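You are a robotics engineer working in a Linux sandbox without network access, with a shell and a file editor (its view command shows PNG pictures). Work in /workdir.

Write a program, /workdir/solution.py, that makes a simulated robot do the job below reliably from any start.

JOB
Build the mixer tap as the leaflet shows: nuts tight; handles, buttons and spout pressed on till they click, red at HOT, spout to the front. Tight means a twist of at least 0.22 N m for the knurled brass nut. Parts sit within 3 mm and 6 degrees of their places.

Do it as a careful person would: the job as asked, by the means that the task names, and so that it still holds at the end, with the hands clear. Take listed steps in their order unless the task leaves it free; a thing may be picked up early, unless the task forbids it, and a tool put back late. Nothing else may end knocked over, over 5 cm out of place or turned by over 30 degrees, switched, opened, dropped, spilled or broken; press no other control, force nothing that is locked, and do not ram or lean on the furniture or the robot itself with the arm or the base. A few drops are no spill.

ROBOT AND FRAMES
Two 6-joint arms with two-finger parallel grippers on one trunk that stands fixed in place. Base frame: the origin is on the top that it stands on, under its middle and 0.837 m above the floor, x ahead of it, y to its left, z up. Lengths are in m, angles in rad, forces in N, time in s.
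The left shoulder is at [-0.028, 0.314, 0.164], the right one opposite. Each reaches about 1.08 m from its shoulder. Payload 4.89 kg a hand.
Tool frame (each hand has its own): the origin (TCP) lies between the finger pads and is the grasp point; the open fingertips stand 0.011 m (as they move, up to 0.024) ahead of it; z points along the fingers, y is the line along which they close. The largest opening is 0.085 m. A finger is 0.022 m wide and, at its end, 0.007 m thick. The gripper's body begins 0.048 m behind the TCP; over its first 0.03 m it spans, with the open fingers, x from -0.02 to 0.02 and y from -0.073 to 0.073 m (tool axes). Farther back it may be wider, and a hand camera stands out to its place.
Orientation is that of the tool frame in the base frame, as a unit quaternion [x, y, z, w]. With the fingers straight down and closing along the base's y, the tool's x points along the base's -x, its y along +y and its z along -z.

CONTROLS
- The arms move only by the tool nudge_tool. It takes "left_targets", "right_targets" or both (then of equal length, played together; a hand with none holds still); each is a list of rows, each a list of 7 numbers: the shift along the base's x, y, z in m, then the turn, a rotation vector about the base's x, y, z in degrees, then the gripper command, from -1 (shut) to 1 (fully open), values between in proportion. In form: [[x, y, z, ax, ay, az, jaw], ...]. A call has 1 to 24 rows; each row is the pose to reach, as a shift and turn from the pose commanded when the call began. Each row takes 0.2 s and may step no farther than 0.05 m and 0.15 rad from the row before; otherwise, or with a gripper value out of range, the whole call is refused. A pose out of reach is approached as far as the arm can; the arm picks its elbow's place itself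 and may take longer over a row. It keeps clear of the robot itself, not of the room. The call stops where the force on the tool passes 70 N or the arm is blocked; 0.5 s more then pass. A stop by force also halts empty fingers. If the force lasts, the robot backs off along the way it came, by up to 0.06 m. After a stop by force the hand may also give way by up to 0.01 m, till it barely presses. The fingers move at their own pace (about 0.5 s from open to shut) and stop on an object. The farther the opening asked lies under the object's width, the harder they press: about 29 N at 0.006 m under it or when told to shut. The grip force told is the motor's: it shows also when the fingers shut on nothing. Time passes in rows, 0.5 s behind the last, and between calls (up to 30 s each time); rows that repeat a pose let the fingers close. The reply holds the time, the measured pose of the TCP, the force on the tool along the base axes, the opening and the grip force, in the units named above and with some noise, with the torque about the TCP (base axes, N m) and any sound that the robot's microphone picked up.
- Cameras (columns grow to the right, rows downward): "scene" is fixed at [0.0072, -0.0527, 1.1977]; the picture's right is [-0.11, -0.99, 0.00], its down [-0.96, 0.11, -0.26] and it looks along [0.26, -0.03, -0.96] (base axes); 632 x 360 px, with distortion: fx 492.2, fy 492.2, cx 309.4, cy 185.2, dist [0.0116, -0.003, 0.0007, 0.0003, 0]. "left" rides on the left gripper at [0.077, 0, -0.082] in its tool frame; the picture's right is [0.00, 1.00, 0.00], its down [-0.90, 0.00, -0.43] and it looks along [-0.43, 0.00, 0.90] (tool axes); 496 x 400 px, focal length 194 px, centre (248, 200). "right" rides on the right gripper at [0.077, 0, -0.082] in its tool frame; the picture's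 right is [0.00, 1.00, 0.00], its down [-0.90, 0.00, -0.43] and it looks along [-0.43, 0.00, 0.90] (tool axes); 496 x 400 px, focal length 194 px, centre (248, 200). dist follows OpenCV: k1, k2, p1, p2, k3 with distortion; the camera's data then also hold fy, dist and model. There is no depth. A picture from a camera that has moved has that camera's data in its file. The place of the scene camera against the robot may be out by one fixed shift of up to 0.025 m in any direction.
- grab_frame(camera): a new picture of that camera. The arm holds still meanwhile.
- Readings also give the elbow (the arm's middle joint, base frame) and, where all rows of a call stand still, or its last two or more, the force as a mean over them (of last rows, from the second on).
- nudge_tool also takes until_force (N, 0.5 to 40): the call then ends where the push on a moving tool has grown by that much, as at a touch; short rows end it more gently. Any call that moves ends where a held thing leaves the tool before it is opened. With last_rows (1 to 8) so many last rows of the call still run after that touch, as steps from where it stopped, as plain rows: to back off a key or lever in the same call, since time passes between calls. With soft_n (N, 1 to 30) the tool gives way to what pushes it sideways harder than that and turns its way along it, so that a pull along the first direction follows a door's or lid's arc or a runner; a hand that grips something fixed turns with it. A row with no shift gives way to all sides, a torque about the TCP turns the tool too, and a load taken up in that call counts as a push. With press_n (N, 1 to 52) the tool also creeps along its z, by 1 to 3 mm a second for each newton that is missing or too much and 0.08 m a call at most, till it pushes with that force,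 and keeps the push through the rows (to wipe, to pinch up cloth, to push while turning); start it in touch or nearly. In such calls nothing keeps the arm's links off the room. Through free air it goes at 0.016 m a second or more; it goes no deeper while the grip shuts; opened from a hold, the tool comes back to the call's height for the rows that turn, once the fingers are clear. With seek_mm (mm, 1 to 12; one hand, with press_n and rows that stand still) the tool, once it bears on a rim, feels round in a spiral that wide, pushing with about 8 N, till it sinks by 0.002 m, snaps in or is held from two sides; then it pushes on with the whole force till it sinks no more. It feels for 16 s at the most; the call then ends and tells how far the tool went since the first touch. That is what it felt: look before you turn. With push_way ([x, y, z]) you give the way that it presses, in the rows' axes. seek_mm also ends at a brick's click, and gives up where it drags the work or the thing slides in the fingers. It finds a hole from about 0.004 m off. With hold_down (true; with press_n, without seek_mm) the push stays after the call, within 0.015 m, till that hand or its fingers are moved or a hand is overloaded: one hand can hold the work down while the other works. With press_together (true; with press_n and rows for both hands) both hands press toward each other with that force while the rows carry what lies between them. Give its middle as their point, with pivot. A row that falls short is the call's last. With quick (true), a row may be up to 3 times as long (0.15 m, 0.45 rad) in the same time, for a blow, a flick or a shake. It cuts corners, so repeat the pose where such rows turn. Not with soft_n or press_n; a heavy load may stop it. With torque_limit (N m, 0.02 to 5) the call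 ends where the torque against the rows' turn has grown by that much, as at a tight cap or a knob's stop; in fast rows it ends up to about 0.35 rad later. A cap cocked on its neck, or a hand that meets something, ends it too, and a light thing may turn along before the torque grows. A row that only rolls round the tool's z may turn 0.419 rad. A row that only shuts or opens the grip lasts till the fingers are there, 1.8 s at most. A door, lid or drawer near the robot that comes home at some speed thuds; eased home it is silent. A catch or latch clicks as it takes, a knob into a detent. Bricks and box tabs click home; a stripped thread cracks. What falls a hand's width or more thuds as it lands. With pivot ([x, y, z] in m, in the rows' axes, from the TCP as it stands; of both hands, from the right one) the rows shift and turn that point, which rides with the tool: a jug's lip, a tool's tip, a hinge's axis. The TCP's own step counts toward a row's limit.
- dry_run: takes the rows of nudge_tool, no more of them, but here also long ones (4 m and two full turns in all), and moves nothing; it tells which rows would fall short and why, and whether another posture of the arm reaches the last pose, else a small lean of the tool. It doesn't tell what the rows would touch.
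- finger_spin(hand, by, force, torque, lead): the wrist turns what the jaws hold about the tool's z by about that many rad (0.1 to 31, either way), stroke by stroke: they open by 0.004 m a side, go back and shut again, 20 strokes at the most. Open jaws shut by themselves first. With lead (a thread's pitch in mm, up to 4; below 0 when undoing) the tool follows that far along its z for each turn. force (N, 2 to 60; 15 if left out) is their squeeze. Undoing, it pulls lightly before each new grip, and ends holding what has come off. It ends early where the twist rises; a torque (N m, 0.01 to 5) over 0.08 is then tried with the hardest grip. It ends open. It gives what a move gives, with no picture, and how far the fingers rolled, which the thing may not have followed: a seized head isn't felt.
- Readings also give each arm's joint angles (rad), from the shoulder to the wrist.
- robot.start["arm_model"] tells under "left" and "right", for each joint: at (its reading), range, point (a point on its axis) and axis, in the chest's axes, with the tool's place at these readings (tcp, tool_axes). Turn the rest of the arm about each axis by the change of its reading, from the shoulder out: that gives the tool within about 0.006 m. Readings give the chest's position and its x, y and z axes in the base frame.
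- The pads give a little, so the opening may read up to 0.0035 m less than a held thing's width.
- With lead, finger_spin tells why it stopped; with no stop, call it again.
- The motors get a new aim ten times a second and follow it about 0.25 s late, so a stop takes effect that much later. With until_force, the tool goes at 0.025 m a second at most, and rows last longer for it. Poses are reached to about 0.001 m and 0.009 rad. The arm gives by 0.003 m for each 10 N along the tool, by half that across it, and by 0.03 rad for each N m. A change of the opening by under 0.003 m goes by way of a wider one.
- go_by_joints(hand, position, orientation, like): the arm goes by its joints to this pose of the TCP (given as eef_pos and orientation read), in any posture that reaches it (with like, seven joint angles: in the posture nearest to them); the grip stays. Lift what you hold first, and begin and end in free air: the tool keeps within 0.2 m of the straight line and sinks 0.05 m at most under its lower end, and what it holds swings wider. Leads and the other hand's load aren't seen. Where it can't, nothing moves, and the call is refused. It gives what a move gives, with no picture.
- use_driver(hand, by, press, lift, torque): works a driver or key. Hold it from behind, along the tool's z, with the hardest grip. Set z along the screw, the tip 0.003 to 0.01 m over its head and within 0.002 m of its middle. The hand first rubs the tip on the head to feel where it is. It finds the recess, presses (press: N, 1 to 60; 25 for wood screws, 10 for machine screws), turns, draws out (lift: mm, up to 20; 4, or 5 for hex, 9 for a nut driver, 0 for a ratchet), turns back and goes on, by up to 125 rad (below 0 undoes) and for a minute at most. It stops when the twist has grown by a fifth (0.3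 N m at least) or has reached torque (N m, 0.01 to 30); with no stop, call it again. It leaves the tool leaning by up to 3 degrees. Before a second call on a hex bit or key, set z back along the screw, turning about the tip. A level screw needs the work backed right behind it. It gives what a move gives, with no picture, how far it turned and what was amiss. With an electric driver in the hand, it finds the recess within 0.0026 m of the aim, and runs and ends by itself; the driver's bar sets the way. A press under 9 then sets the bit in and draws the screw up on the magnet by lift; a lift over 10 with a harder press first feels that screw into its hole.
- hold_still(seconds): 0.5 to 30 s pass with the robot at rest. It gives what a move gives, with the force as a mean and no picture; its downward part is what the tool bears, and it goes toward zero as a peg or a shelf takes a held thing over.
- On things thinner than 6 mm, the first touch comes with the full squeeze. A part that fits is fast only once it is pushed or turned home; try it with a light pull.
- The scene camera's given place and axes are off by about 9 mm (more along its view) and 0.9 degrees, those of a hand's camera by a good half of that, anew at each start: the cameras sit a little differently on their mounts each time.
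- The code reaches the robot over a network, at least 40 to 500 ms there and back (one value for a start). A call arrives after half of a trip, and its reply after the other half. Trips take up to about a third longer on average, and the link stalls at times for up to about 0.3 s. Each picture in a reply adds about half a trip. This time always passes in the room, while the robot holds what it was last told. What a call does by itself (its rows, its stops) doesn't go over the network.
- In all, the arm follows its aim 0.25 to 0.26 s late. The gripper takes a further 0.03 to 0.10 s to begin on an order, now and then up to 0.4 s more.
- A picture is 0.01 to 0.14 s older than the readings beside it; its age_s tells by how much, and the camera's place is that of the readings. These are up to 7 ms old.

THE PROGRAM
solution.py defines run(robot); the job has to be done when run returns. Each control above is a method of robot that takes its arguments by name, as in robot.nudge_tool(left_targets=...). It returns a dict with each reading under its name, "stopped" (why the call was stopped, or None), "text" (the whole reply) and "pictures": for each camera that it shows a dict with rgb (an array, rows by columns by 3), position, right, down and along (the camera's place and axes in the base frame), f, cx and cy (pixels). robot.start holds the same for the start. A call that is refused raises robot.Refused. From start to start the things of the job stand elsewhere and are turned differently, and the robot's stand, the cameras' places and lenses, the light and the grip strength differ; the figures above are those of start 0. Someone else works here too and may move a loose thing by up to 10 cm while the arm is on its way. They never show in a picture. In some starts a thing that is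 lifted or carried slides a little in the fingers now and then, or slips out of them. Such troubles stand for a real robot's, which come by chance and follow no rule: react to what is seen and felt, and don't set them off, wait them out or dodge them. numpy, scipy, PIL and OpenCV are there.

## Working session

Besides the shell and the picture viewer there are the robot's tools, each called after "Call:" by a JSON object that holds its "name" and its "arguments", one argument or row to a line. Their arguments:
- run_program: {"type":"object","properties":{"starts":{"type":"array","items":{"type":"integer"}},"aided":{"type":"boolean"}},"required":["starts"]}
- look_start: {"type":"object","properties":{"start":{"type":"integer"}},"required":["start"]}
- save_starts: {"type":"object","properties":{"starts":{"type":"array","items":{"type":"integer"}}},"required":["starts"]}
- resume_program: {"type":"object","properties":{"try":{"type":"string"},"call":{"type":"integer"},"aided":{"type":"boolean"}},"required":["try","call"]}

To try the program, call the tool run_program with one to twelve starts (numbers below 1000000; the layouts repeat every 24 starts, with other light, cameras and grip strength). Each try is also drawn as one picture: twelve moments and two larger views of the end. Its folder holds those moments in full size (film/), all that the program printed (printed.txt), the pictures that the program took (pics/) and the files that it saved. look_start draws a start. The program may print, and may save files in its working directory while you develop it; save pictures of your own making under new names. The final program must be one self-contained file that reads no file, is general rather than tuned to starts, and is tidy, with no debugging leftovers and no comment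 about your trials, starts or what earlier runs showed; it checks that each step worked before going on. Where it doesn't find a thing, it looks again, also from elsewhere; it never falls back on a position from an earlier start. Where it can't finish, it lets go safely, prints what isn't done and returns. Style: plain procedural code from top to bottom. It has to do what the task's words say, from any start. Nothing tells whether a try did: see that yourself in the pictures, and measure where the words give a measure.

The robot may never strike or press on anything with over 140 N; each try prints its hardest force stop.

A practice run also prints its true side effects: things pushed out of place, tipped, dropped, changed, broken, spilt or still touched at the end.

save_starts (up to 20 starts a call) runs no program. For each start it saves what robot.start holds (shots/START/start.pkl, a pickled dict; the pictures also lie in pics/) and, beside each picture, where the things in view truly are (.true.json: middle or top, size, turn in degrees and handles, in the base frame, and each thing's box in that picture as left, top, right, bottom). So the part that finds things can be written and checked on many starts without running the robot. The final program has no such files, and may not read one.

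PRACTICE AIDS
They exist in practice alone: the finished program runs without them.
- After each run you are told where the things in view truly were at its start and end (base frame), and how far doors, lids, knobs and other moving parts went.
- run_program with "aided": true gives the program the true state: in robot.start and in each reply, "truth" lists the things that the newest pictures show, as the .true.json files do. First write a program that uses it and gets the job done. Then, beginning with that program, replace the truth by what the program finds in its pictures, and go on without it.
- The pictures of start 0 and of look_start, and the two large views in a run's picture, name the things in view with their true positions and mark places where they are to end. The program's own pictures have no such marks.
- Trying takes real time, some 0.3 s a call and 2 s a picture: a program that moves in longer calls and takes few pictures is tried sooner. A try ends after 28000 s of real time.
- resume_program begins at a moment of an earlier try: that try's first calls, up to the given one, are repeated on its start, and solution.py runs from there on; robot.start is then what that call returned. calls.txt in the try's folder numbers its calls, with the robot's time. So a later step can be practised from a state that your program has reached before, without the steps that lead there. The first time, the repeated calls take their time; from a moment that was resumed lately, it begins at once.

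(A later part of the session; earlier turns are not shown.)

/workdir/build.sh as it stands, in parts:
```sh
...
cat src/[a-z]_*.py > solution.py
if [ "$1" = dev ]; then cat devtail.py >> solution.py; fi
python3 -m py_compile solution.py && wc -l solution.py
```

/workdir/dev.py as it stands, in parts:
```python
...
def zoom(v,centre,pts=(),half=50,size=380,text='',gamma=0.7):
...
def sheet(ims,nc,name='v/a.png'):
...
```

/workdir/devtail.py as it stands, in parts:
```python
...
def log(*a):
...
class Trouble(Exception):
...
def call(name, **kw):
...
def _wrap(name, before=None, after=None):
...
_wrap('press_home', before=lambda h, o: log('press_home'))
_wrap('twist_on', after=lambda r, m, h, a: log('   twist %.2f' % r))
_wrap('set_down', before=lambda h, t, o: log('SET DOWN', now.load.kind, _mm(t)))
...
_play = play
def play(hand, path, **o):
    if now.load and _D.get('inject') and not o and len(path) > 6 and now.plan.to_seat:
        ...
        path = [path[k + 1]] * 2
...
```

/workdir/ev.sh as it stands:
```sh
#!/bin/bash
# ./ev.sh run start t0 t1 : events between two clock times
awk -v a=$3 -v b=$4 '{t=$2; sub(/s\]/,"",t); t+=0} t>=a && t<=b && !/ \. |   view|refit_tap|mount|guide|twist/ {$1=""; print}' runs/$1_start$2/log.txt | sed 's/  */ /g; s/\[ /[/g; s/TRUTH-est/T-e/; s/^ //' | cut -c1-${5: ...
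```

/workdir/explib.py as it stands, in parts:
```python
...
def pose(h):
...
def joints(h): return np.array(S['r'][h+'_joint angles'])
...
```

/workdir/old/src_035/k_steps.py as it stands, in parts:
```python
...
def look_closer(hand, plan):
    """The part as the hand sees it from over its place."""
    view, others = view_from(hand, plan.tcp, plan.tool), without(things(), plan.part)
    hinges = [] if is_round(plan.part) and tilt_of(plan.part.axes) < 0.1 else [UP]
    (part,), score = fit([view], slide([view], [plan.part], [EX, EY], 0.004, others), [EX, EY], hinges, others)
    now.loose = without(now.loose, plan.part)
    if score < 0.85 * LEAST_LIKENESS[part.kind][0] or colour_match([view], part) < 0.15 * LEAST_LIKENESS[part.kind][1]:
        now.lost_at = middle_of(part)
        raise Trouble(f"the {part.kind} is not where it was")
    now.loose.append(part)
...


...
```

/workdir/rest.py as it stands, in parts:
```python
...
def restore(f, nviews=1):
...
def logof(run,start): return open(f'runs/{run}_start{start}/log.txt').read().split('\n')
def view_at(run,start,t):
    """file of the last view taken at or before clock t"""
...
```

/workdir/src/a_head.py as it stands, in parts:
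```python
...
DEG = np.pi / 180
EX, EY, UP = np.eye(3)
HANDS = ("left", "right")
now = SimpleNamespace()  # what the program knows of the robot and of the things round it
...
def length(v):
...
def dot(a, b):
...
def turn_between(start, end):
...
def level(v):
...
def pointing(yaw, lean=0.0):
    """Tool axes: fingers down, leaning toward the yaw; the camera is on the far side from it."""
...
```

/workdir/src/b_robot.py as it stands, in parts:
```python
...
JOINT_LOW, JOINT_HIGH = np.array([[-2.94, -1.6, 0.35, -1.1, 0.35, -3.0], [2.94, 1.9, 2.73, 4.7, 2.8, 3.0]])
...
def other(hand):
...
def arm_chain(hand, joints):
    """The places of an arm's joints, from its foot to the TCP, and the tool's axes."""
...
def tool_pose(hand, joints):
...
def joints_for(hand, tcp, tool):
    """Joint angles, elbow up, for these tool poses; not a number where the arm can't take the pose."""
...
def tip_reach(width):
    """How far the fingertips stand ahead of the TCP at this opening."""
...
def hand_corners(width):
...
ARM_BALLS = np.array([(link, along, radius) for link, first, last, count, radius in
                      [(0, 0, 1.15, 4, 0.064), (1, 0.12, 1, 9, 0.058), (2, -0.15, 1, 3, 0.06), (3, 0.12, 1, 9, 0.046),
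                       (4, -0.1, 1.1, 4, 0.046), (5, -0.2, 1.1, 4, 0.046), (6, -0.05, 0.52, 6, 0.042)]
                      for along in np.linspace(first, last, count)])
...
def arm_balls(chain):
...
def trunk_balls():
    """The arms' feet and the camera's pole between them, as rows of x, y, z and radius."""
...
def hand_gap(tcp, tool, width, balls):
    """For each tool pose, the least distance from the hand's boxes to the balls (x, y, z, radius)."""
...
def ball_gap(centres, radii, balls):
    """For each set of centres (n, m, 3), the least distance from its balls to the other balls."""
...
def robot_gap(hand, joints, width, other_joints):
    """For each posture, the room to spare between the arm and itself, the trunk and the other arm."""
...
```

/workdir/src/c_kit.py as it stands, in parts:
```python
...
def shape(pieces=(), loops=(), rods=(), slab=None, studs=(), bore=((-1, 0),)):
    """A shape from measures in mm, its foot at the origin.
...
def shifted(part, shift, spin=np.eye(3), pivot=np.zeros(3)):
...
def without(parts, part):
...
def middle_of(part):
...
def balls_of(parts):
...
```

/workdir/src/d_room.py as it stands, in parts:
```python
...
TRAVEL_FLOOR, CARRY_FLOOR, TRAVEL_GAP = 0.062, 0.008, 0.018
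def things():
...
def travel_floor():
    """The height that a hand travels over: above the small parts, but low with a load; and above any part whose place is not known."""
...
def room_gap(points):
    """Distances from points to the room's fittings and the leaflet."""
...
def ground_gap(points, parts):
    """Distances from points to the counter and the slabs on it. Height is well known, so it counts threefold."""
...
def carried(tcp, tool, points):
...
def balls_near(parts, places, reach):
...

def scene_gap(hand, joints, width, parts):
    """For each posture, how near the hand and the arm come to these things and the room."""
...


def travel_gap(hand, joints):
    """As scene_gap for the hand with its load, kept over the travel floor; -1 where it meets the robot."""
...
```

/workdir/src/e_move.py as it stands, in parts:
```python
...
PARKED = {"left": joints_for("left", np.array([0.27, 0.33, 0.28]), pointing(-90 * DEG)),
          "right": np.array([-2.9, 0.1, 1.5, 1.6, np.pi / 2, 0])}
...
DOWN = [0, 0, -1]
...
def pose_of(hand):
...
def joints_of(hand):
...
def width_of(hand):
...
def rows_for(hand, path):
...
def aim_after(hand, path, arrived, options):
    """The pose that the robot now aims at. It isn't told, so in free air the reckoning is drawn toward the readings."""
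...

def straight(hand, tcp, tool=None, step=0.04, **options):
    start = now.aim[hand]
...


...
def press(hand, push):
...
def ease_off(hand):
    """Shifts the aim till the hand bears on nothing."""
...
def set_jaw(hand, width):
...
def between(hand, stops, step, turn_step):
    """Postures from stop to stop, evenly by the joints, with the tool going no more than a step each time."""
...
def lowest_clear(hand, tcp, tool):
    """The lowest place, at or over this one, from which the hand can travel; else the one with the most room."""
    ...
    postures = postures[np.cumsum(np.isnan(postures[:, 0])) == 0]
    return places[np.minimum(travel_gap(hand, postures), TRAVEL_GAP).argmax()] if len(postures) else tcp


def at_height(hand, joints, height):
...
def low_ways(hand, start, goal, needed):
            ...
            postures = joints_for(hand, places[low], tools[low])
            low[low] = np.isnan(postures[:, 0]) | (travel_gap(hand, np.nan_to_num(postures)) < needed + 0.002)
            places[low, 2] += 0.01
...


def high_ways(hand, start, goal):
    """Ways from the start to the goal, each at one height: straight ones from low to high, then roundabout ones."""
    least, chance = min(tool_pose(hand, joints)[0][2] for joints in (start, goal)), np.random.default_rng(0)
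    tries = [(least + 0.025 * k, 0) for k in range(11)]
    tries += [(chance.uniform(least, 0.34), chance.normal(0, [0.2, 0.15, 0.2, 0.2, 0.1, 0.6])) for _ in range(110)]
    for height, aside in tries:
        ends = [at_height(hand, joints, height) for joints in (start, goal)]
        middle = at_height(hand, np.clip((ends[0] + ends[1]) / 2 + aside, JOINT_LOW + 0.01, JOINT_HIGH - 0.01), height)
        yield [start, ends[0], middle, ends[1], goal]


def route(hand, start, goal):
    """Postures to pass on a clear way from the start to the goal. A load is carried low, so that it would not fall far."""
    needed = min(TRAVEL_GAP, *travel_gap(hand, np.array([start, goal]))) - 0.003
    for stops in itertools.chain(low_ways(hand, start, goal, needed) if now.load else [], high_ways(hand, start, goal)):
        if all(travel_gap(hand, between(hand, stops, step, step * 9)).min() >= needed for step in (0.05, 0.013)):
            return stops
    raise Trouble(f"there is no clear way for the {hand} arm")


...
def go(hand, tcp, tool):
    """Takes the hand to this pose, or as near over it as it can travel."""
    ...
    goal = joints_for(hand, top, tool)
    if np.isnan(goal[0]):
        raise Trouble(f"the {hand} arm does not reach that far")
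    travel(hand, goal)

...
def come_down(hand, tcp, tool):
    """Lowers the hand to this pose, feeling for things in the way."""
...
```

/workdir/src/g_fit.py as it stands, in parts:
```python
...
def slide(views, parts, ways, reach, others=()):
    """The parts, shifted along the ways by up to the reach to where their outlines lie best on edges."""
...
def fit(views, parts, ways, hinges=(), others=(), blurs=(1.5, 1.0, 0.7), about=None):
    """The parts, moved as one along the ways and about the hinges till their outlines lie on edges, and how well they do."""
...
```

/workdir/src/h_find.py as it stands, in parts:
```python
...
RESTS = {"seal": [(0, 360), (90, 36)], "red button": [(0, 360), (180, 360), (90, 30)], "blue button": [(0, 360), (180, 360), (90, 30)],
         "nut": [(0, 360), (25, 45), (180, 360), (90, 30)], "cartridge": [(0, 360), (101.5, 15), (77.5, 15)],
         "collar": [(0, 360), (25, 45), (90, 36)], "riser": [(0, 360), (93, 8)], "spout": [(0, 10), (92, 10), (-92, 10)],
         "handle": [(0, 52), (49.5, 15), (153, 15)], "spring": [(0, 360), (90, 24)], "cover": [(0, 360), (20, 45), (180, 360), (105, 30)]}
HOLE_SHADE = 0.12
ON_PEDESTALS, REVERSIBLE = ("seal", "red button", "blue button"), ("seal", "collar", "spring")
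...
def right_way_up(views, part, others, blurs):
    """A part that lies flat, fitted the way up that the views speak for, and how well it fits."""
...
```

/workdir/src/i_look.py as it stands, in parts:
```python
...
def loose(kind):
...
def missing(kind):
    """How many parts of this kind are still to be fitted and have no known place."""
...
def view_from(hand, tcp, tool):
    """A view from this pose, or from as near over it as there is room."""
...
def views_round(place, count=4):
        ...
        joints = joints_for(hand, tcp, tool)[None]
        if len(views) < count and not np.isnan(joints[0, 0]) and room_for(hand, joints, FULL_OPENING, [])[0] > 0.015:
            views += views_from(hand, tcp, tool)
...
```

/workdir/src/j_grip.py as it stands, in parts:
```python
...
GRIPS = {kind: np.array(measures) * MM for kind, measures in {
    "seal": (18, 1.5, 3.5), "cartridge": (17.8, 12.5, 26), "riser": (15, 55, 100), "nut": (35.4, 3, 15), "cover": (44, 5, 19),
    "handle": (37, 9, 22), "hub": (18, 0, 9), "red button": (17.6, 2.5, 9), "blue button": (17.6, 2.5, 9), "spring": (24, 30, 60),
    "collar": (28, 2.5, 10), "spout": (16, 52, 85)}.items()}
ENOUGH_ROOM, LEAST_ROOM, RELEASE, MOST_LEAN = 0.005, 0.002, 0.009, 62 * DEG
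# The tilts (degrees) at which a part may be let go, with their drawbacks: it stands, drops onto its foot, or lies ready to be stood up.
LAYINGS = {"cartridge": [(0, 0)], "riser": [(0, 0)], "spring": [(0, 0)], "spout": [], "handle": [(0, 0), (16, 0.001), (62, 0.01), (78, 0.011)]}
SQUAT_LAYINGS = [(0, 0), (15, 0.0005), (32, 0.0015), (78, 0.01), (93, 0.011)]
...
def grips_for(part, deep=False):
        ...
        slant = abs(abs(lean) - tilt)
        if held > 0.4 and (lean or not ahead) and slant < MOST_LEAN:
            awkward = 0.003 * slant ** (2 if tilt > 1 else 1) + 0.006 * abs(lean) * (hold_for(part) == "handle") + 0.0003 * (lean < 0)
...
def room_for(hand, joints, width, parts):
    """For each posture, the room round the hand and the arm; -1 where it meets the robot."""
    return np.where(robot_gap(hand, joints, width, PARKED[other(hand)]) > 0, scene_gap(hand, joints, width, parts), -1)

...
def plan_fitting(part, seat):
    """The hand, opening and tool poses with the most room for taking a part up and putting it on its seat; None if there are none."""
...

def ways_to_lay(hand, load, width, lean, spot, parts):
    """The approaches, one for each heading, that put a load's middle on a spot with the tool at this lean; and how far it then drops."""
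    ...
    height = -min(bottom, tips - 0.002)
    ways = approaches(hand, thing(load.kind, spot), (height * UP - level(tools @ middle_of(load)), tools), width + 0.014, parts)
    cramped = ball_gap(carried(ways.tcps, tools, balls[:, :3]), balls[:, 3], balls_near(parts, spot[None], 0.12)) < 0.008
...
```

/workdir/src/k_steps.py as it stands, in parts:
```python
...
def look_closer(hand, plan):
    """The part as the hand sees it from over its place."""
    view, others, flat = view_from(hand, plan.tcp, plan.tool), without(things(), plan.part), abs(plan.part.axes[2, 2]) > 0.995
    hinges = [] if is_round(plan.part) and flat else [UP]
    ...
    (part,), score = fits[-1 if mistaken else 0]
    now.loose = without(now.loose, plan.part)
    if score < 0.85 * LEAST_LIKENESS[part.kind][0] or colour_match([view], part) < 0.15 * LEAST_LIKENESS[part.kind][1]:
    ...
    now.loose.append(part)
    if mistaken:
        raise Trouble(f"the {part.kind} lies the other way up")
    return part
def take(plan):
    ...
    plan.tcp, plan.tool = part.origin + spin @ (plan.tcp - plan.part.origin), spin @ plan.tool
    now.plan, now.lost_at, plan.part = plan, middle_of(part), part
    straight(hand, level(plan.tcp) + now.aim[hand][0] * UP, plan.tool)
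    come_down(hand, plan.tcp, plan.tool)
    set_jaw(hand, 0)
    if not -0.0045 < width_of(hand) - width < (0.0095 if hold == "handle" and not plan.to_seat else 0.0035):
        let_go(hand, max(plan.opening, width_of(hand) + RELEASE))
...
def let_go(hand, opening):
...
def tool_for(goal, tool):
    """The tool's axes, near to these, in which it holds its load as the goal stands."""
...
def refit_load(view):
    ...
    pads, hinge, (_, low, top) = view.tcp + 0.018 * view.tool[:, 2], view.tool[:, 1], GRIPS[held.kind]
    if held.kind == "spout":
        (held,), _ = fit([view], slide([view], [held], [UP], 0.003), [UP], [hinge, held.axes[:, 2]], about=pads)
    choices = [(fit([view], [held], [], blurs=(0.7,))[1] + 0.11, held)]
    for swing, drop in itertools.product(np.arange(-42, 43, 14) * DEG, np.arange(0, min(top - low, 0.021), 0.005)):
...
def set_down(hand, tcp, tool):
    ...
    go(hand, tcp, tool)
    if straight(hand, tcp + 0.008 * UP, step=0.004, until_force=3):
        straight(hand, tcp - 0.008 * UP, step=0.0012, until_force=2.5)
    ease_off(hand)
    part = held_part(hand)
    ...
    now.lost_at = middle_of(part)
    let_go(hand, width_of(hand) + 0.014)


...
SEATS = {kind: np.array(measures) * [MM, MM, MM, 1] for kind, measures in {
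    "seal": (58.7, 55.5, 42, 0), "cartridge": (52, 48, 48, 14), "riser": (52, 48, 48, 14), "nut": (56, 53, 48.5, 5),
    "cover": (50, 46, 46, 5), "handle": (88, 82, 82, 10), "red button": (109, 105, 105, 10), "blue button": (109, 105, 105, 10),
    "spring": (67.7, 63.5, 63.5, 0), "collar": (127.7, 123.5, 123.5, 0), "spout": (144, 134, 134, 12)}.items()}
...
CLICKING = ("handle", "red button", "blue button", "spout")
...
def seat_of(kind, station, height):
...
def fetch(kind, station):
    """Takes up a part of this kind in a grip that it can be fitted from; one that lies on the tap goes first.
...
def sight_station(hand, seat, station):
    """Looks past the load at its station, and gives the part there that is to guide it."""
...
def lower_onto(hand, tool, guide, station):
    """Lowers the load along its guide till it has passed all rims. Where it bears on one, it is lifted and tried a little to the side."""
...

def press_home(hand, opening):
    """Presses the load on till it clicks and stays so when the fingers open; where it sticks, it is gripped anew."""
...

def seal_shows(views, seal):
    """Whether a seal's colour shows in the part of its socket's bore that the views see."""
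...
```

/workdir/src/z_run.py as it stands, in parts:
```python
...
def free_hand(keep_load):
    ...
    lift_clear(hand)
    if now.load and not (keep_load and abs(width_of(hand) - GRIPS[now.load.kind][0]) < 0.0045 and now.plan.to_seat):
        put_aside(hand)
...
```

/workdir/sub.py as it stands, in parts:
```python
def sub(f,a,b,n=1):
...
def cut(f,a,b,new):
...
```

```bash
cd /workdir && cat > /tmp/e1.py <<'EOF'
import sys; sys.path.insert(0,'.')
from sub import *
D,E,J,K,H,Z='src/d_room.py','src/e_move.py','src/j_grip.py','src/k_steps.py','src/h_find.py','src/z_run.py'
cut(D,'def scene_gap(',None,'''def scene_gaps(hand, joints, width, parts):
    """How near the hand and the arm come to these things and the room: a row for each way to meet them, a column for each posture."""
    chain, tool = arm_chain(hand, joints)
    tcp, outer = chain[:, -1], ARM_BALLS[:, 0] > 0
    corners, arm, radii = carried(tcp, tool, hand_corners(width)), arm_balls(chain)[:, outer], ARM_BALLS[outer, 2]
    return [hand_gap(tcp, tool, width, balls_near(parts, tcp, 0.17)), ground_gap(corners, parts).min(1),
            room_gap(corners[:, ::2]).min(1), (np.minimum(room_gap(arm), arm[..., 2] - 0.015) - radii).min(1),
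            ball_gap(arm[:, -14:], radii[-14:] + 0.005, balls_of(parts)[::9])]


def travel_gaps(hand, joints):
    """As scene_gaps, with further rows for the robot itself, for the load and, last, for the travel floor."""
    width = max(now.jaw[hand], width_of(hand))
    tcp, tool = tool_pose(hand, joints)
    to_robot, lowest = robot_gap(hand, joints, width, joints_of(other(hand))), carried(tcp, tool, hand_corners(width))[..., 2].min(1)
    gaps = scene_gaps(hand, joints, width, things()) + [np.where(to_robot > -0.004, 1, to_robot)]
    if now.load:
        balls = balls_of([now.load])
        balls = balls[::1 + len(balls) // 45]
        load = carried(tcp, tool, balls[:, :3])
        gaps += [ball_gap(load, balls[:, 3], balls_near(things(), tcp, 0.17)), (room_gap(load) - balls[:, 3]).min(1),
                 ball_gap(load, balls[:, 3], trunk_balls())]
        lowest = np.minimum(lowest, load[..., 2].min(1))
    return np.minimum(gaps + [lowest - travel_floor()], TRAVEL_GAP)
''')
sub(J,'scene_gap(hand, joints, width, parts), -1)','np.min(scene_gaps(hand, joints, width, parts), 0), -1)')
sub(E,'''    return places[np.minimum(travel_gap(hand, postures), TRAVEL_GAP).argmax()] if len(postures) else tcp
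''','''    if not len(postures):
        return tcp
    gaps = travel_gaps(hand, postures)
    return places[(gaps.min(0) - (gaps[:-1] < 0).any(0)).argmax()]
''')
sub(E,'(travel_gap(hand, np.nan_to_num(postures)) < needed + 0.002)','(travel_gaps(hand, np.nan_to_num(postures)) < needed + 0.002).any(0)')
sub(E,'needed = min(TRAVEL_GAP, *travel_gap(hand, np.array([start, goal]))) - 0.003','needed = travel_gaps(hand, np.array([start, goal])).min(1, keepdims=True) - 0.003')
sub(E,'if all(travel_gap(hand, between(hand, stops, step, step * 9)).min() >= needed for step in (0.05, 0.013)):','if all((travel_gaps(hand, between(hand, stops, step, step * 9)) >= needed).all() for step in (0.05, 0.013)):')
sub(E,'''    if np.isnan(goal[0]):
        raise Trouble(f"the {hand} arm does not reach that far")''','''    if np.isnan(goal[0]) or travel_gaps(hand, goal[None])[:-1].min() < 0:
        raise Trouble(f"the {hand} arm does not get there")''')
cut(E,'def play(','def straight(','''def is_at(hand, pose):
    tcp, tool = pose_of(hand)
    return length(tcp - pose[0]) < 0.006 and length(turn_between(tool, pose[1])) < 0.06


def check_grip(hand, reply):
    """Raises Trouble where the load is gone, or where the fingers have closed on a thinner part of it, by which it hangs."""
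    tcp, tool = pose_of(hand)
    if width_of(hand) < 0.004 or "left the tool" in str(reply["stopped"]):
        now.load, now.lost_at = None, level(tcp)
        raise Trouble("a part slipped out of the fingers")
    if width_of(hand) < now.plan.least_width:
        now.load, now.plan.least_width, now.plan.to_seat = shifted(now.load, -tool[2] * 0.7 * now.load.shape.height), 0, False
        raise Trouble("a part has slid in the fingers")


def play(hand, path, **options):
    """Takes the tool through these poses. Tells whether it came to the last one."""
    while path:
        near = list(itertools.takewhile(lambda pose: length(turn_between(now.aim[hand][1], pose[1])) < 2.15, path[:24]))
        reply = call("nudge_tool", **rows_for(hand, near), **options)
        if not (options or reply["stopped"] or is_at(hand, near[-1])):
            call("hold_still", seconds=1.0)
        arrived = not reply["stopped"] and is_at(hand, near[-1])
        now.aim[hand] = aim_after(hand, near, arrived, options)
        if now.load:
            check_grip(hand, reply)
        if not arrived:
            return False
        path = path[len(near):]
    return True


''')
# take
sub(K,'''    now.plan, now.lost_at, plan.part = plan, middle_of(part), part
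''','''    now.plan, now.lost_at, plan.part, plan.least_width = plan, middle_of(part), part, width - 0.0045
''')
sub(K,'''    if not -0.0045 < width_of(hand) - width < (0.0095 if''','''    if not plan.least_width < width_of(hand) < width + (0.0095 if''')
sub(Z,'''    if now.load and not (keep_load and abs(width_of(hand) - GRIPS[now.load.kind][0]) < 0.0045 and now.plan.to_seat):''','''    if now.load and not (keep_load and now.plan.to_seat):''')
# spout refit
sub(K,'''    if held.kind == "spout":
        (held,), _ = fit([view], slide([view], [held], [UP], 0.003), [UP], [hinge, held.axes[:, 2]], about=pads)
''','')
# set down
sub(K,'''    if straight(hand, tcp + 0.008 * UP, step=0.004, until_force=3):
        straight(hand, tcp - 0.008 * UP, step=0.0012, until_force=2.5)
''','''    for above, step in ((0.008, 0.004), (-0.008, 0.0012), (-0.04, 0.002)):
        if not straight(hand, tcp + above * UP, step=step, until_force=3):
            break
''')
sub(K,'''    let_go(hand, width_of(hand) + 0.014)
''','''    let_go(hand, opening_to_lay(now.load, width_of(hand)))
''')
sub(J,'''def ways_to_lay(''','''def opening_to_lay(load, width):
    """How wide the fingers open to let go of a load that may topple; a handle's arms must fall past them."""
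    return max(width + 0.014, 0.056 * (load.kind == "handle"))


def ways_to_lay(''')
sub(J,'tools), width + 0.014, parts)','tools), opening_to_lay(load, width), parts)')
sub(J,'"cartridge": [(0, 0)]','"cartridge": [(0, 0), (14, 0.001)]')
sub(J,'if held > 0.4 and (lean or not ahead) and slant < MOST_LEAN:','if held > 0.5 and (lean or not ahead) and slant < MOST_LEAN and (part.kind != "cartridge" or abs(lean) < 91 * DEG):')
sub(H,'HOLE_SHADE = 0.12','HOLE_SHADE = 0.33')
# pressing
cut(K,'def press_home(','def seal_shows(','''def press_till_click(hand, pushes):
    for push in pushes:
        press(hand, push)
        if now.clicked:
            return


def press_home(hand, opening):
    """Presses the load on, and lets go. The fingers draw back as they open, so the push is eased only meanwhile."""
    press_till_click(hand, (14, 21))
    now.load, now.jaw[hand] = None, opening
    straight(hand, now.aim[hand][0] + 0.002 * UP, step=0.0011)


def press_from_above(hand, part):
    """Presses on a part's top with the shut fingertips till it clicks."""
    tool = now.aim[hand][1]
    tip = tool[:, 2] * tip_reach(0) - tool[:, 0] * 0.008 * np.clip(5 * tool[2, 0], -1, 1)
    tcp = part.origin + part.shape.height * UP - tip
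    straight(hand, level(tcp) + max(now.aim[hand][0][2], tcp[2] + 0.02) * UP)
    set_jaw(hand, 0)
    come_down(hand, tcp + 0.006 * UP, tool)
    if not straight(hand, tcp - 0.004 * UP, step=0.0012, until_force=3.5):
        press_till_click(hand, (13, 19, 25, 32))
    straight(hand, tcp + 0.02 * UP, step=0.005)
    let_go(hand, GRIPS[part.kind][0] + RELEASE)


def fit_part(kind, station):
    if not now.load:
        fetch(kind, station)
    hand, opening = now.busy, GRIPS[kind][0] + RELEASE
    guide = sight_station(hand, seat_of(kind, station, SEATS[kind][1]), station)
    seat, now.clicked = seat_of(kind, station, SEATS[kind][1 if kind == "nut" else 2]), False
    lower_onto(hand, tool_for(seat, now.plan.last_tool), guide, station)
    if kind in CLICKING:
        press_home(hand, opening)
    else:
        ease_off(hand)
    now.loose.append(seat)
    let_go(hand, opening)
    if kind in CLICKING and not now.clicked:
        if kind != "spout":
            press_from_above(hand, seat)
        if not now.clicked:
            raise Trouble(f"the {kind} does not click on")
    now.loose, now.tap = without(now.loose, seat), now.tap + [seat]


''')
sub('devtail.py',"_wrap('twist_on'","_wrap('press_from_above', before=lambda h, p: log('FINGERTIPS', p.kind))\n_wrap('twist_on'")
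EOF
python3 /tmp/e1.py && cat > t64.py <<'EOF'
# replay "no clear way" cases
from rest import *
import traceback
def case(run,st,t,hand,goalf):
    vs=restore(view_at(run,st,t)); now.load=None
    L=[l for l in logof(run,st) if re.match(r'\[\d+ (\d+)s\]',l) and int(re.match(r'\[\d+ (\d+)s\]',l)[1])<=t]
    print(st,t,'busy',now.busy,'missing',[k for k in RESTS if missing(k)],'floor',travel_floor())
    for l in L[-5:]: print('    ',l[:170])
    print('  L',joints_of('left'),pose_of('left')[0],' R',joints_of('right'),pose_of('right')[0])
    return vs
case('037',338,1818,'left',None)
case('037',354,831,'right',None)
case('037',357,2341,'right',None)
EOF
python3 t64.py
```

```text
338 1818 busy left missing [] floor 0.062
     [841 1818s] TROUBLE there is no clear way for the left arm
     [841 1818s] TROUBLE there is no clear way for the left arm
     [841 1818s] TROUBLE there is no clear way for the left arm
     [841 1818s] TROUBLE there is no clear way for the left arm
     [841 1818s] END
  L [ 1.05  1.11  0.36  1.47  1.57 -2.61] [ 0.37 -0.4   0.15]  R [-2.9   0.11  1.5   1.6   1.57 -2.51] [-0.43 -0.68  0.33]
354 831 busy left missing [] floor 0.062
     [429 819s] plan nut right lean -25 [3.5 0. ] open 49 tilt 0 [ 495.1 -478.9    0. ] world -25 -25 seat
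     [430 831s]    . nudge left 17  [269.7 329.8 280.9] F [0.6, -0.4, 0.0] w 0.0443   
     [430 831s] TROUBLE there is no clear way for the right arm
     [430 831s] ===== nut 2
     [430 831s] plan nut right lean -25 [3.5 3. ] open 49 tilt 0 [ 495.1 -478.9    0. ] world -25 -25 seat
  L [0.87 0.36 1.69 2.05 1.57 1.22] [ 0.34 -0.12  0.14]  R [-2.9   0.1   1.5   1.59  1.57 -2.5 ] [-0.43 -0.68  0.33]
357 2341 busy left missing ['collar'] floor 0.062
     [1112 2317s] plan cover right lean 0 [0. 0.] open 58 tilt 0 [ 578.8 -472.2    0. ] world -0 -0 seat
     [1113 2341s]    . nudge left 13  [270.9 330.7 278.8] F [0.4, -0.1, -0.5] w 0.0444   
     [1113 2341s] TROUBLE there is no clear way for the right arm
     [1113 2341s] ===== cover 1
     [1113 2341s] plan cover right lean 0 [0. 0.] open 58 tilt 0 [ 578.8 -472.2    0. ] world -0 -0 seat
  L [ 0.88  0.21  1.64  1.75  1.76 -1.06] [ 0.34 -0.05  0.22]  R [-2.9   0.1   1.5   1.6   1.57 -2.49] [-0.43 -0.68  0.33]
```

```bash
cd /workdir && cat > t64.py <<'EOF'
# replay "no clear way" cases
from rest import *
def setarm(h,q):
    tcp,tool=tool_pose(h,q); r=dict(now.reading); r[h+'_eef_pos']=tcp; r[h+'_orientation']=Rotation.from_matrix(tool).as_quat(); r[h+'_joint angles']=np.insert(q,2,0); now.reading=r; now.aim[h]=(tcp,tool)
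def tryroute(h,start,goal):
    t=time.time(); print('  gaps start',travel_gaps(h,start[None])[:,0]*1e3,'goal',travel_gaps(h,goal[None])[:,0]*1e3, goal)
    try: s=route(h,start,goal); print('  ok',len(s),[np.round(tool_pose(h,q)[0],2).tolist() for q in s],'%.1fs'%(time.time()-t))
    except Trouble as e:
        print('  FAIL %.1fs'%(time.time()-t))
        need=travel_gaps(h,np.array([start,goal])).min(1,keepdims=True)-0.003
        for k,s in enumerate(high_ways(h,start,goal)):
            if k in (0,3,6,10):
                g=travel_gaps(h,between(h,s,0.013,0.117))-need; print('    ',k,g.min(1)*1e3,g.min(0).argmin(),g.shape[1])
if __name__=='__main__':
    restore(view_at('037',338,1818)); now.load=None
    tryroute('left',joints_of('left'),PARKED['left'])
    for st,t,kind in ((354,819,'nut'),(357,2317,'cover')):
        restore(view_at('037',st,t)); now.load=None; setarm('left',PARKED['left'])
        part=max(loose(kind),key=lambda p:p.origin[0]); p=plan_fitting(part,seat_of(kind,2 if kind=='nut' else 1,0.05)); print(st,p.hand,p.grip,p.tcp)
        now.jaw[p.hand]=p.opening
        top=lowest_clear(p.hand,p.tcp,p.tool); tryroute(p.hand,joints_of(p.hand),joints_for(p.hand,top,p.tool))
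EOF
python3 t64.py
```

```text
  gaps start [18. 18. 18. 18. 18. 18. 18.] goal [18. 18. 18. 18. 18. 18. 18.] [-0.22 -0.79  2.21  1.42  1.57 -1.79]
  FAIL 4.7s
     0 [  3.     3.    -5.79 -69.32   3.     3.     3.  ] 59 89
     3 [  3.     3.    -5.79 -69.32   3.     3.     3.  ] 59 89
     6 [  3.     3.    -6.27 -80.53   3.     3.     3.  ] 60 91
     10 [   3.      3.      3.   -134.33    3.      3.      3.  ] 67 101
354 right (np.float64(-0.4363323129985824), np.float64(0.0035), np.float64(0.0)) [ 0.5  -0.48  0.03]
  gaps start [18. 18. 18. 18. 18. 18. 18.] goal [18. 18. 18. 18. 18. 18. 18.] [-0.36  0.25  1.88  1.72  1.72 -0.32]
  FAIL 4.4s
     0 [   2.24    3.   -118.99  -50.36    3.      3.      3.  ] 69 106
     3 [  3.     3.   -74.96   3.     3.     3.     3.  ] 73 110
     6 [  3.     3.   -25.16   0.46   3.     3.     3.  ] 78 117
     10 [  3.     3.     3.   -46.77   3.     3.     3.  ] 105 127
357 right (np.float64(0.0), np.float64(0.0), np.float64(0.0)) [ 0.58 -0.47  0.03]
  gaps start [18. 18. 18. 18. 18. 18. 18.] goal [18.   18.   17.12 18.   18.   18.   18.  ] [-0.36  0.18  1.97  2.16  1.57 -2.72]
  ok 5 [[-0.43, -0.68, 0.33], [-0.43, -0.68, 0.33], [0.39, -0.81, 0.33], [0.58, -0.47, 0.17], [0.58, -0.47, 0.12]] 1.7s
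```

```bash
cd /workdir && cat > /tmp/e2.py <<'EOF'
import sys; sys.path.insert(0,'.')
from sub import *
E='src/e_move.py'
cut(E,'def high_ways(','def route(','''def high_ways(hand, start, goal):
    """Ways from the start to the goal: straight ones from low to high, then by turns roundabout ones and ones with the arm drawn in."""
    least, chance = min(tool_pose(hand, joints)[0][2] for joints in (start, goal)), np.random.default_rng(0)
    for attempt in range(160):
        roundabout = attempt > 10
        height = chance.uniform(least, 0.34) if roundabout else least + 0.025 * attempt
        ends = np.array([at_height(hand, joints, height) for joints in (start, goal)])
        if roundabout and attempt % 2:
            middles, shoulder = ends + chance.uniform(0, 0.4, (2, 1)) * (ends[::-1] - ends), chance.uniform(-0.7, 0.1)
            middles[:, 1:5] = shoulder, np.pi / 2 - shoulder, np.pi / 2, np.pi / 2
        else:
            aside = roundabout * chance.normal(0, [0.2, 0.15, 0.2, 0.2, 0.1, 0.6])
            middles = [at_height(hand, np.clip(ends.mean(0) + aside, JOINT_LOW + 0.01, JOINT_HIGH - 0.01), height)]
        yield [start, ends[0], *middles, ends[1], goal]


''')
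EOF
python3 /tmp/e2.py; python3 t64.py
cat > t65.py <<'EOF'
# random pairs of work/lookout poses: is there always a way?
from t64 import *
rng=np.random.default_rng(int(sys.argv[1])); n=bad=0; slow=[]
for st in [(336,338,339,340,347,351),(354,355,356,357,358,359)][int(sys.argv[1])%2]:
    restore(view_at('037',st,800)); now.load=None
    for h in HANDS:
        setarm(other(h),PARKED[other(h)]); now.jaw[h]=0.05; Q=[PARKED[h]]
        while len(Q)<9:
            tcp=np.array([rng.uniform(.05,.6),rng.uniform(-.62,.15),rng.uniform(.05,.2)]); tool=pointing(rng.uniform(0,6.3),rng.choice([0,0,25,-25,45,-45])*DEG)
            q=joints_for(h,tcp,tool)
            if np.isnan(q[0]) or room_for(h,q[None],0.05,things())[0]<0.003: continue
            q=joints_for(h,lowest_clear(h,tcp,tool),tool)
            if not np.isnan(q[0]) and travel_gaps(h,q[None])[:-1].min()>=0: Q.append(q)
        for a,b in [(0,k) for k in range(1,9)]+[(k,k+1) for k in range(1,8)]:
            n+=1; t=time.time()
            try: route(h,Q[a],Q[b])
            except Trouble: bad+=1; print(st,h,Q[a],tool_pose(h,Q[a])[0],Q[b],tool_pose(h,Q[b])[0],travel_gaps(h,np.array([Q[a],Q[b]])).min(1)*1e3)
            slow.append(time.time()-t)
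print(n,bad,np.percentile(slow,[50,90,99]))
EOF
(timeout 500 python3 t65.py 0 & timeout 500 python3 t65.py 1; wait)
```

```text
  gaps start [18. 18. 18. 18. 18. 18. 18.] goal [18. 18. 18. 18. 18. 18. 18.] [-0.22 -0.79  2.21  1.42  1.57 -1.79]
  ok 5 [[0.37, -0.4, 0.15], [0.37, -0.4, 0.15], [0.3, 0.15, 0.3], [0.27, 0.33, 0.28], [0.27, 0.33, 0.28]] 4.8s
354 right (np.float64(-0.4363323129985824), np.float64(0.0035), np.float64(0.0)) [ 0.5  -0.48  0.03]
  gaps start [18. 18. 18. 18. 18. 18. 18.] goal [18. 18. 18. 18. 18. 18. 18.] [-0.36  0.25  1.88  1.72  1.72 -0.32]
  ok 6 [[-0.43, -0.68, 0.33], [-0.43, -0.68, 0.33], [0.03, -0.74, 0.3], [0.27, -0.67, 0.3], [0.5, -0.48, 0.16], [0.5, -0.48, 0.11]] 0.9s
357 right (np.float64(0.0), np.float64(0.0), np.float64(0.0)) [ 0.58 -0.47  0.03]
  gaps start [18. 18. 18. 18. 18. 18. 18.] goal [18.   18.   17.12 18.   18.   18.   18.  ] [-0.36  0.18  1.97  2.16  1.57 -2.72]
  ok 6 [[-0.43, -0.68, 0.33], [-0.43, -0.68, 0.33], [0.03, -0.74, 0.3], [0.27, -0.67, 0.3], [0.58, -0.47, 0.17], [0.58, -0.47, 0.12]] 0.8s
180 0 [0.11 0.73 1.52]
180 0 [0.12 0.78 1.46]
```

```bash
cd /workdir && cat > /tmp/e3.py <<'EOF'
import sys; sys.path.insert(0,'.')
from sub import *
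K,I='src/k_steps.py','src/i_look.py'
cut(K,'    view, others, flat = view_from(','    now.loose = without(now.loose, plan.part)','''    view, others = view_from(hand, plan.tcp, plan.tool), without(things(), plan.part)
    (part,) = slide([view], [plan.part], [EX, EY], 0.004, others)
    if abs(part.axes[2, 2]) > 0.995:
        part, score = right_way_up([view], part, others, (1.5, 1, 0.7))
    else:
        (part,), score = fit([view], [part], [EX, EY], [UP], others)
''')
sub(K,'''    if mistaken:
''','''    if dot(part.axes[:, 2], plan.part.axes[:, 2]) < -0.9:
''')
sub(I,"if len(views) < count and not np.isnan(joints[0, 0]) and room_for","if len(views) < count and joints[0, 2] > 0.6 and room_for")
EOF
python3 /tmp/e3.py; cat t55.py; cat par.sh; cat t14.py
```

```text
# replay the look-rounds of a run with the present code:  python3 t55.py run start t [nviews]
from rest import *
def rounds(run,start):
    L=logof(run,start); out=[]
    for i,l in enumerate(L):
        m=re.match(r'\[\d+ (\d+)s\] LOOK ROUND \[(.*)\]',l)
        if m:
            vs=[]
            for x in L[i+1:]:
                if '   view' in x: vs.append(x.split()[-1])
                elif '    . ' not in x and 'TROUBLE' not in x: break
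            if vs: out.append((int(m.group(1)),np.array(m.group(2).split(),float)*MM,vs,[y for y in L[:i] if 'TROUBLE' in y or 'SET DOWN' in y][-1].split(']')[1][:40]))
    return out
def terr(p,vs):
    T=[t for v in vs for t in v.truth or [] if KIND.get(t['name'],t['name'])==p.kind]
    if not T: return 'no truth'
    t=min(T,key=lambda t:length(middle_of(p)-t['centre'])); return 'err %.1f tilt %d/%d'%(length(middle_of(p)-t['centre'])/MM,tilt_of(p.axes)/DEG,t['tilt'])
if __name__=='__main__':
  run=sys.argv[2]; starts=[int(d.split('start')[1]) for d in sorted(glob.glob(f'runs/{run}_*'))]
  for k in eval(sys.argv[1]):
    seen=set()
    for t,place,names,why in rounds(run,starts[k]):
        if 'slipped' not in why and 'SET DOWN' not in why and 'not where' not in why: continue
        vs=restore(f'runs/{run}_start{starts[k]}/{names[-1]}.pkl',len(names)); before=list(now.loose); miss=[x for x in RESTS if missing(x)]
        h=take_stock(vs,1.15,place); new=[p for p in now.loose if not any(p is q for q in before)]
        near=[p for p in new if p.kind in miss or length(level(middle_of(p)-place))<0.03]
        print(starts[k],t,why[1:14],len(vs),[(p.kind,terr(p,vs),'%.2f'%sureness(vs,p,measure(vs,p,without(things(),p))[1])) for p in near],'MISSING' if any(map(missing,RESTS)) else '',[(p.kind,terr(p,vs)) for p in h if missing(p.kind)],[(x,truths(vs,x)) for x in RESTS if missing(x)],flush=True)
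#!/bin/bash
# ./par.sh script N
export OMP_NUM_THREADS=1 OPENBLAS_NUM_THREADS=1
python3 $1 "range(0,$2,2)" $3 > /tmp/a.txt 2>&1 & python3 $1 "range(1,$2,2)" $3 > /tmp/b.txt 2>&1; wait; cat /tmp/a.txt /tmp/b.txt
from t12 import *
COUNT=dict(seal=3,nut=3,cartridge=2,handle=2,cover=2)
for i in (eval(sys.argv[1]) if len(sys.argv)<3 else [j for j in eval(sys.argv[1]) if j in eval(sys.argv[2])]):
    d=RUNS[i]; t0=time.time(); vs,T=setup(d); b=now.tap[0]; tb=[t for t in T if t['kind']=='plate'][0]; o=[]
    where = (sum(cell_worth(view) for view in vs) > 0.3) & (room_gap(CELLS + 0.01 * UP) > 0)
    for kind in RESTS:
        count=COUNT.get(kind,1); t1=time.time(); f=find_parts(vs,kind,count,where); now.loose+=f
        o.append(('%s %ds '%(kind,time.time()-t1) if time.time()-t1>4 else '')+(kind+' MISSING ' if len(f)<count else '')+''.join((lambda e:'' if e=='?' or e!='FALSE' and float(e.split()[0][1:])<1.8 and abs(eval(e.split()[2].replace('/','-')))<5 else kind+'('+e+') ')(err(p,T)) for p in f))
    pickle.dump([(p.kind,p.origin,p.axes) for p in things()]+[now.leaflet],open(f'cache/things{i}.pk','wb'))
    print(i,d[9:],'%ds'%(time.time()-t0),''.join(o),flush=True)
```

```bash
cd /workdir && python3 - <<'EOF'
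from sub import *
sub('t55.py',"[y for y in L[:i] if 'TROUBLE' in y or 'SET DOWN' in y][-1]","(['] none']+[y for y in L[:i] if 'TROUBLE' in y or 'SET DOWN' in y])[-1]")
EOF
time timeout 570 ./par.sh t55.py 12 037 | sed "s/'//g; s/\[\] \[\]$//; s/  */ /g" | cut -c1-260
```

```text
real	9m30.010s
user	0m0.004s
sys	0m0.016s
```

```bash
cd /workdir; pgrep -af t55; cat /tmp/a.txt /tmp/b.txt | sed "s/'//g; s/\[\] \[\] *$//; s/  */ /g" | cut -c1-250
```

```text
336 244 SET DOWN cart 4 [(cartridge, err 0.9 tilt 101/102, 1.38)] 
336 443 SET DOWN cart 4 [(cartridge, err 0.8 tilt 99/102, 1.42)] 
336 500 SET DOWN cart 4 [(cartridge, err 0.5 tilt 0/0, 1.57)] 
336 582 TROUBLE a par 4 [(riser, err 0.8 tilt 92/93, 1.30)] 
336 660 SET DOWN rise 4 [(riser, err 0.5 tilt 0/0, 1.41)] 
336 1066 TROUBLE a par 4 [(nut, err 0.6 tilt 180/180, 1.39)] 
336 1125 SET DOWN nut 4 [(nut, err 0.8 tilt 92/90, 1.42)] 
336 1176 SET DOWN nut 4 [(nut, err 0.6 tilt 0/0, 1.46)] 
336 1639 TROUBLE a par 4 [(handle, err 0.7 tilt 153/153, 1.27)] 
336 1834 SET DOWN hand 4 [] 
336 1922 TROUBLE a par 4 [] MISSING [(handle, err 0.7 tilt 0/0), (handle, err 182.6 tilt 11/0)] [(handle, [([245, -207, 15], 0, -22.0), ([193, -72, 96], 0, 23.0)])]
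336 2070 TROUBLE the h 4 [(handle, err 0.9 tilt 0/0, 1.56)] 
336 2248 SET DOWN hand 4 [(handle, err 0.5 tilt 0/0, 1.36)] 
336 2405 TROUBLE a par 4 [(red button, err 0.1 tilt 180/180, 1.30)] 
339 510 TROUBLE the n 4 [(nut, err 6.4 tilt 32/32, 1.46)] 
339 724 SET DOWN nut 4 [(nut, err 0.5 tilt 0/0, 1.49)] 
339 1243 SET DOWN hand 4 [(handle, err 0.5 tilt 0/0, 1.18)] 
339 1527 SET DOWN hand 4 [] MISSING [(handle, err 233.7 tilt 156/0), (handle, err 270.3 tilt 49/0), (handle, err 274.2 tilt 152/0)] [(handle, [([422, -279, 49], 0, 45.0), ([346, -201, 96], 0, 4.0)])]
339 1666 SET DOWN hand 4 [] MISSING [(handle, err 39.4 tilt 152/0)] [(handle, [([422, -279, 49], 0, 45.0), ([346, -201, 96], 0, 4.0)])]
339 1910 TROUBLE the h 4 [] MISSING [(handle, err 36.8 tilt 0/0), (handle, err 313.9 tilt 153/0)] [(handle, [([422, -279, 49], 0, 45.0), ([346, -201, 96], 0, 4.0)])]
339 2044 TROUBLE the h 4 [] MISSING [(handle, err 178.4 tilt 12/0), (handle, err 79.6 tilt 0/0)] [(handle, [([422, -279, 49], 0, 45.0), ([346, -201, 96], 0, 4.0)])]
339 2097 TROUBLE the h 4 [] MISSING [(handle, err 8.1 tilt 1/0), (handle, err 79.7 tilt 152/0), (handle, err 149.9 tilt 49/0)] [(handle, [([422, -279, 49], 0, 45.0), ([346, -201, 96], 0, 4.0)])]
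347 237 TROUBLE a par 4 [(seal, err 0.4 tilt 0/0, 1.40)] 
347 433 TROUBLE a par 4 [(riser, err 299.7 tilt 92/93, 1.11)] 
338 1066 TROUBLE a par 4 [(handle, err 1.1 tilt 159/159, 1.36)] 
338 1153 SET DOWN hand 4 [(handle, err 0.6 tilt 153/153, 1.21)] 
338 1355 SET DOWN hand 4 [] 
338 1565 SET DOWN hand 4 [] 
338 1785 SET DOWN hand 4 [] 
340 1165 TROUBLE a par 4 [(blue button, no truth, 1.50)] 
340 1268 TROUBLE a par 4 [] MISSING [(spring, err 1210.5 tilt 89/90), (spring, err 1263.7 tilt 89/90)] [(spring, [([152, -1342, -825], 90, -24.0)])]
340 1443 TROUBLE the s 4 [(spring, err 1467.6 tilt 0/90, 1.21)] 
340 1468 TROUBLE the s 4 [] MISSING [(spring, err 1397.3 tilt 89/90), (spring, err 1378.8 tilt 89/90), (spring, err 1361.5 tilt 0/90)] [(spring, [([152, -1342, -825], 90, -24.0)])]
340 1846 TROUBLE the s 4 [] MISSING [(spring, err 1247.6 tilt 89/90), (spring, err 1212.5 tilt 89/90)] [(spring, [([152, -1342, -825], 90, -24.0)])]
340 2048 TROUBLE the s 4 [] MISSING [(spring, err 1054.3 tilt 89/90)] [(spring, [([152, -1342, -825], 90, -24.0)])]
340 2168 TROUBLE the s 4 [] MISSING [(spring, err 1392.5 tilt 89/90), (spring, err 1387.8 tilt 89/90)] [(spring, [([152, -1342, -825], 90, -24.0)])]
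340 2222 TROUBLE the s 4 [] MISSING [(spring, err 1397.3 tilt 89/90), (spring, err 1493.0 tilt 89/90)] [(spring, [([152, -1342, -825], 90, -24.0)])]
340 2402 TROUBLE the s 4 [] MISSING [(spring, err 1400.3 tilt 89/90), (spring, err 1574.8 tilt 0/90), (spring, err 1544.6 tilt 89/90)] [(spring, [([152, -1342, -825], 90, -24.0)])]
351 401 SET DOWN cart 4 [(cartridge, err 0.5 tilt 0/0, 1.58)] 
351 1107 SET DOWN cart 4 [] 
351 1217 TROUBLE the c 4 [(cover, err 74.4 tilt 35/0, 1.04)] 
351 1280 TROUBLE the c 4 [(collar, err 4.0 tilt 59/26, 1.02), (cover, err 0.4 tilt 0/0, 1.14)] 
351 1572 TROUBLE a par 4 [] MISSING [(handle, err 0.5 tilt 152/153), (handle, err 330.1 tilt 152/153), (handle, err 273.3 tilt 0/153)] [(handle, [([457, -248, 15], 153, -159.0)])]
351 1738 TROUBLE a par 4 [] MISSING [(handle, err 0.5 tilt 152/153)] [(handle, [([457, -248, 15], 153, -159.0)])]
351 1835 TROUBLE the h 4 [(handle, err 2.5 tilt 153/153, 1.12)] 
```

```bash
cd /workdir && ./ev.sh 037 339 1385 1530 150 | grep -v "colour\|refit_load\|press_home" | tail -22; python3 - <<'EOF'
from rest import *
vs=restore(view_at('037',339,1545),4)
print([ (p.kind,np.round(middle_of(p)*1e3)) for p in now.loose], now.tray.origin)
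sheet([zoom(v,[.422,-.279,.04],half=70,size=300) for v in vs],4)
EOF
```

```text
1388s] TROUBLE the handle does not click on
1389s] ===== handle 3
1410s] seated foot [0.5 1. 74.5] clicked True
1444s] TROUBLE the handle does not click on
1446s] ===== handle 3
1478s] seated foot [0.6 1.6 69.1] clicked True
1514s] TROUBLE the handle does not click on
1516s] PUT ASIDE
1516s] SET DOWN handle [422. -278.3 33. ]
1527s] LOOK ROUND [422.3 -276.3 28.3]
[('red button', array([ 248., -515.,   24.])), ('spout', array([ 442., -535.,   72.])), ('spring', array([ 494., -461.,   30.])), ('blue button', array([ 248., -576.,   24.])), ('collar', array([ 380., -384.,   15.])), ('handle', array([ 422., -276.,   28.]))] [ 0.35 -0.45  0.  ]
```

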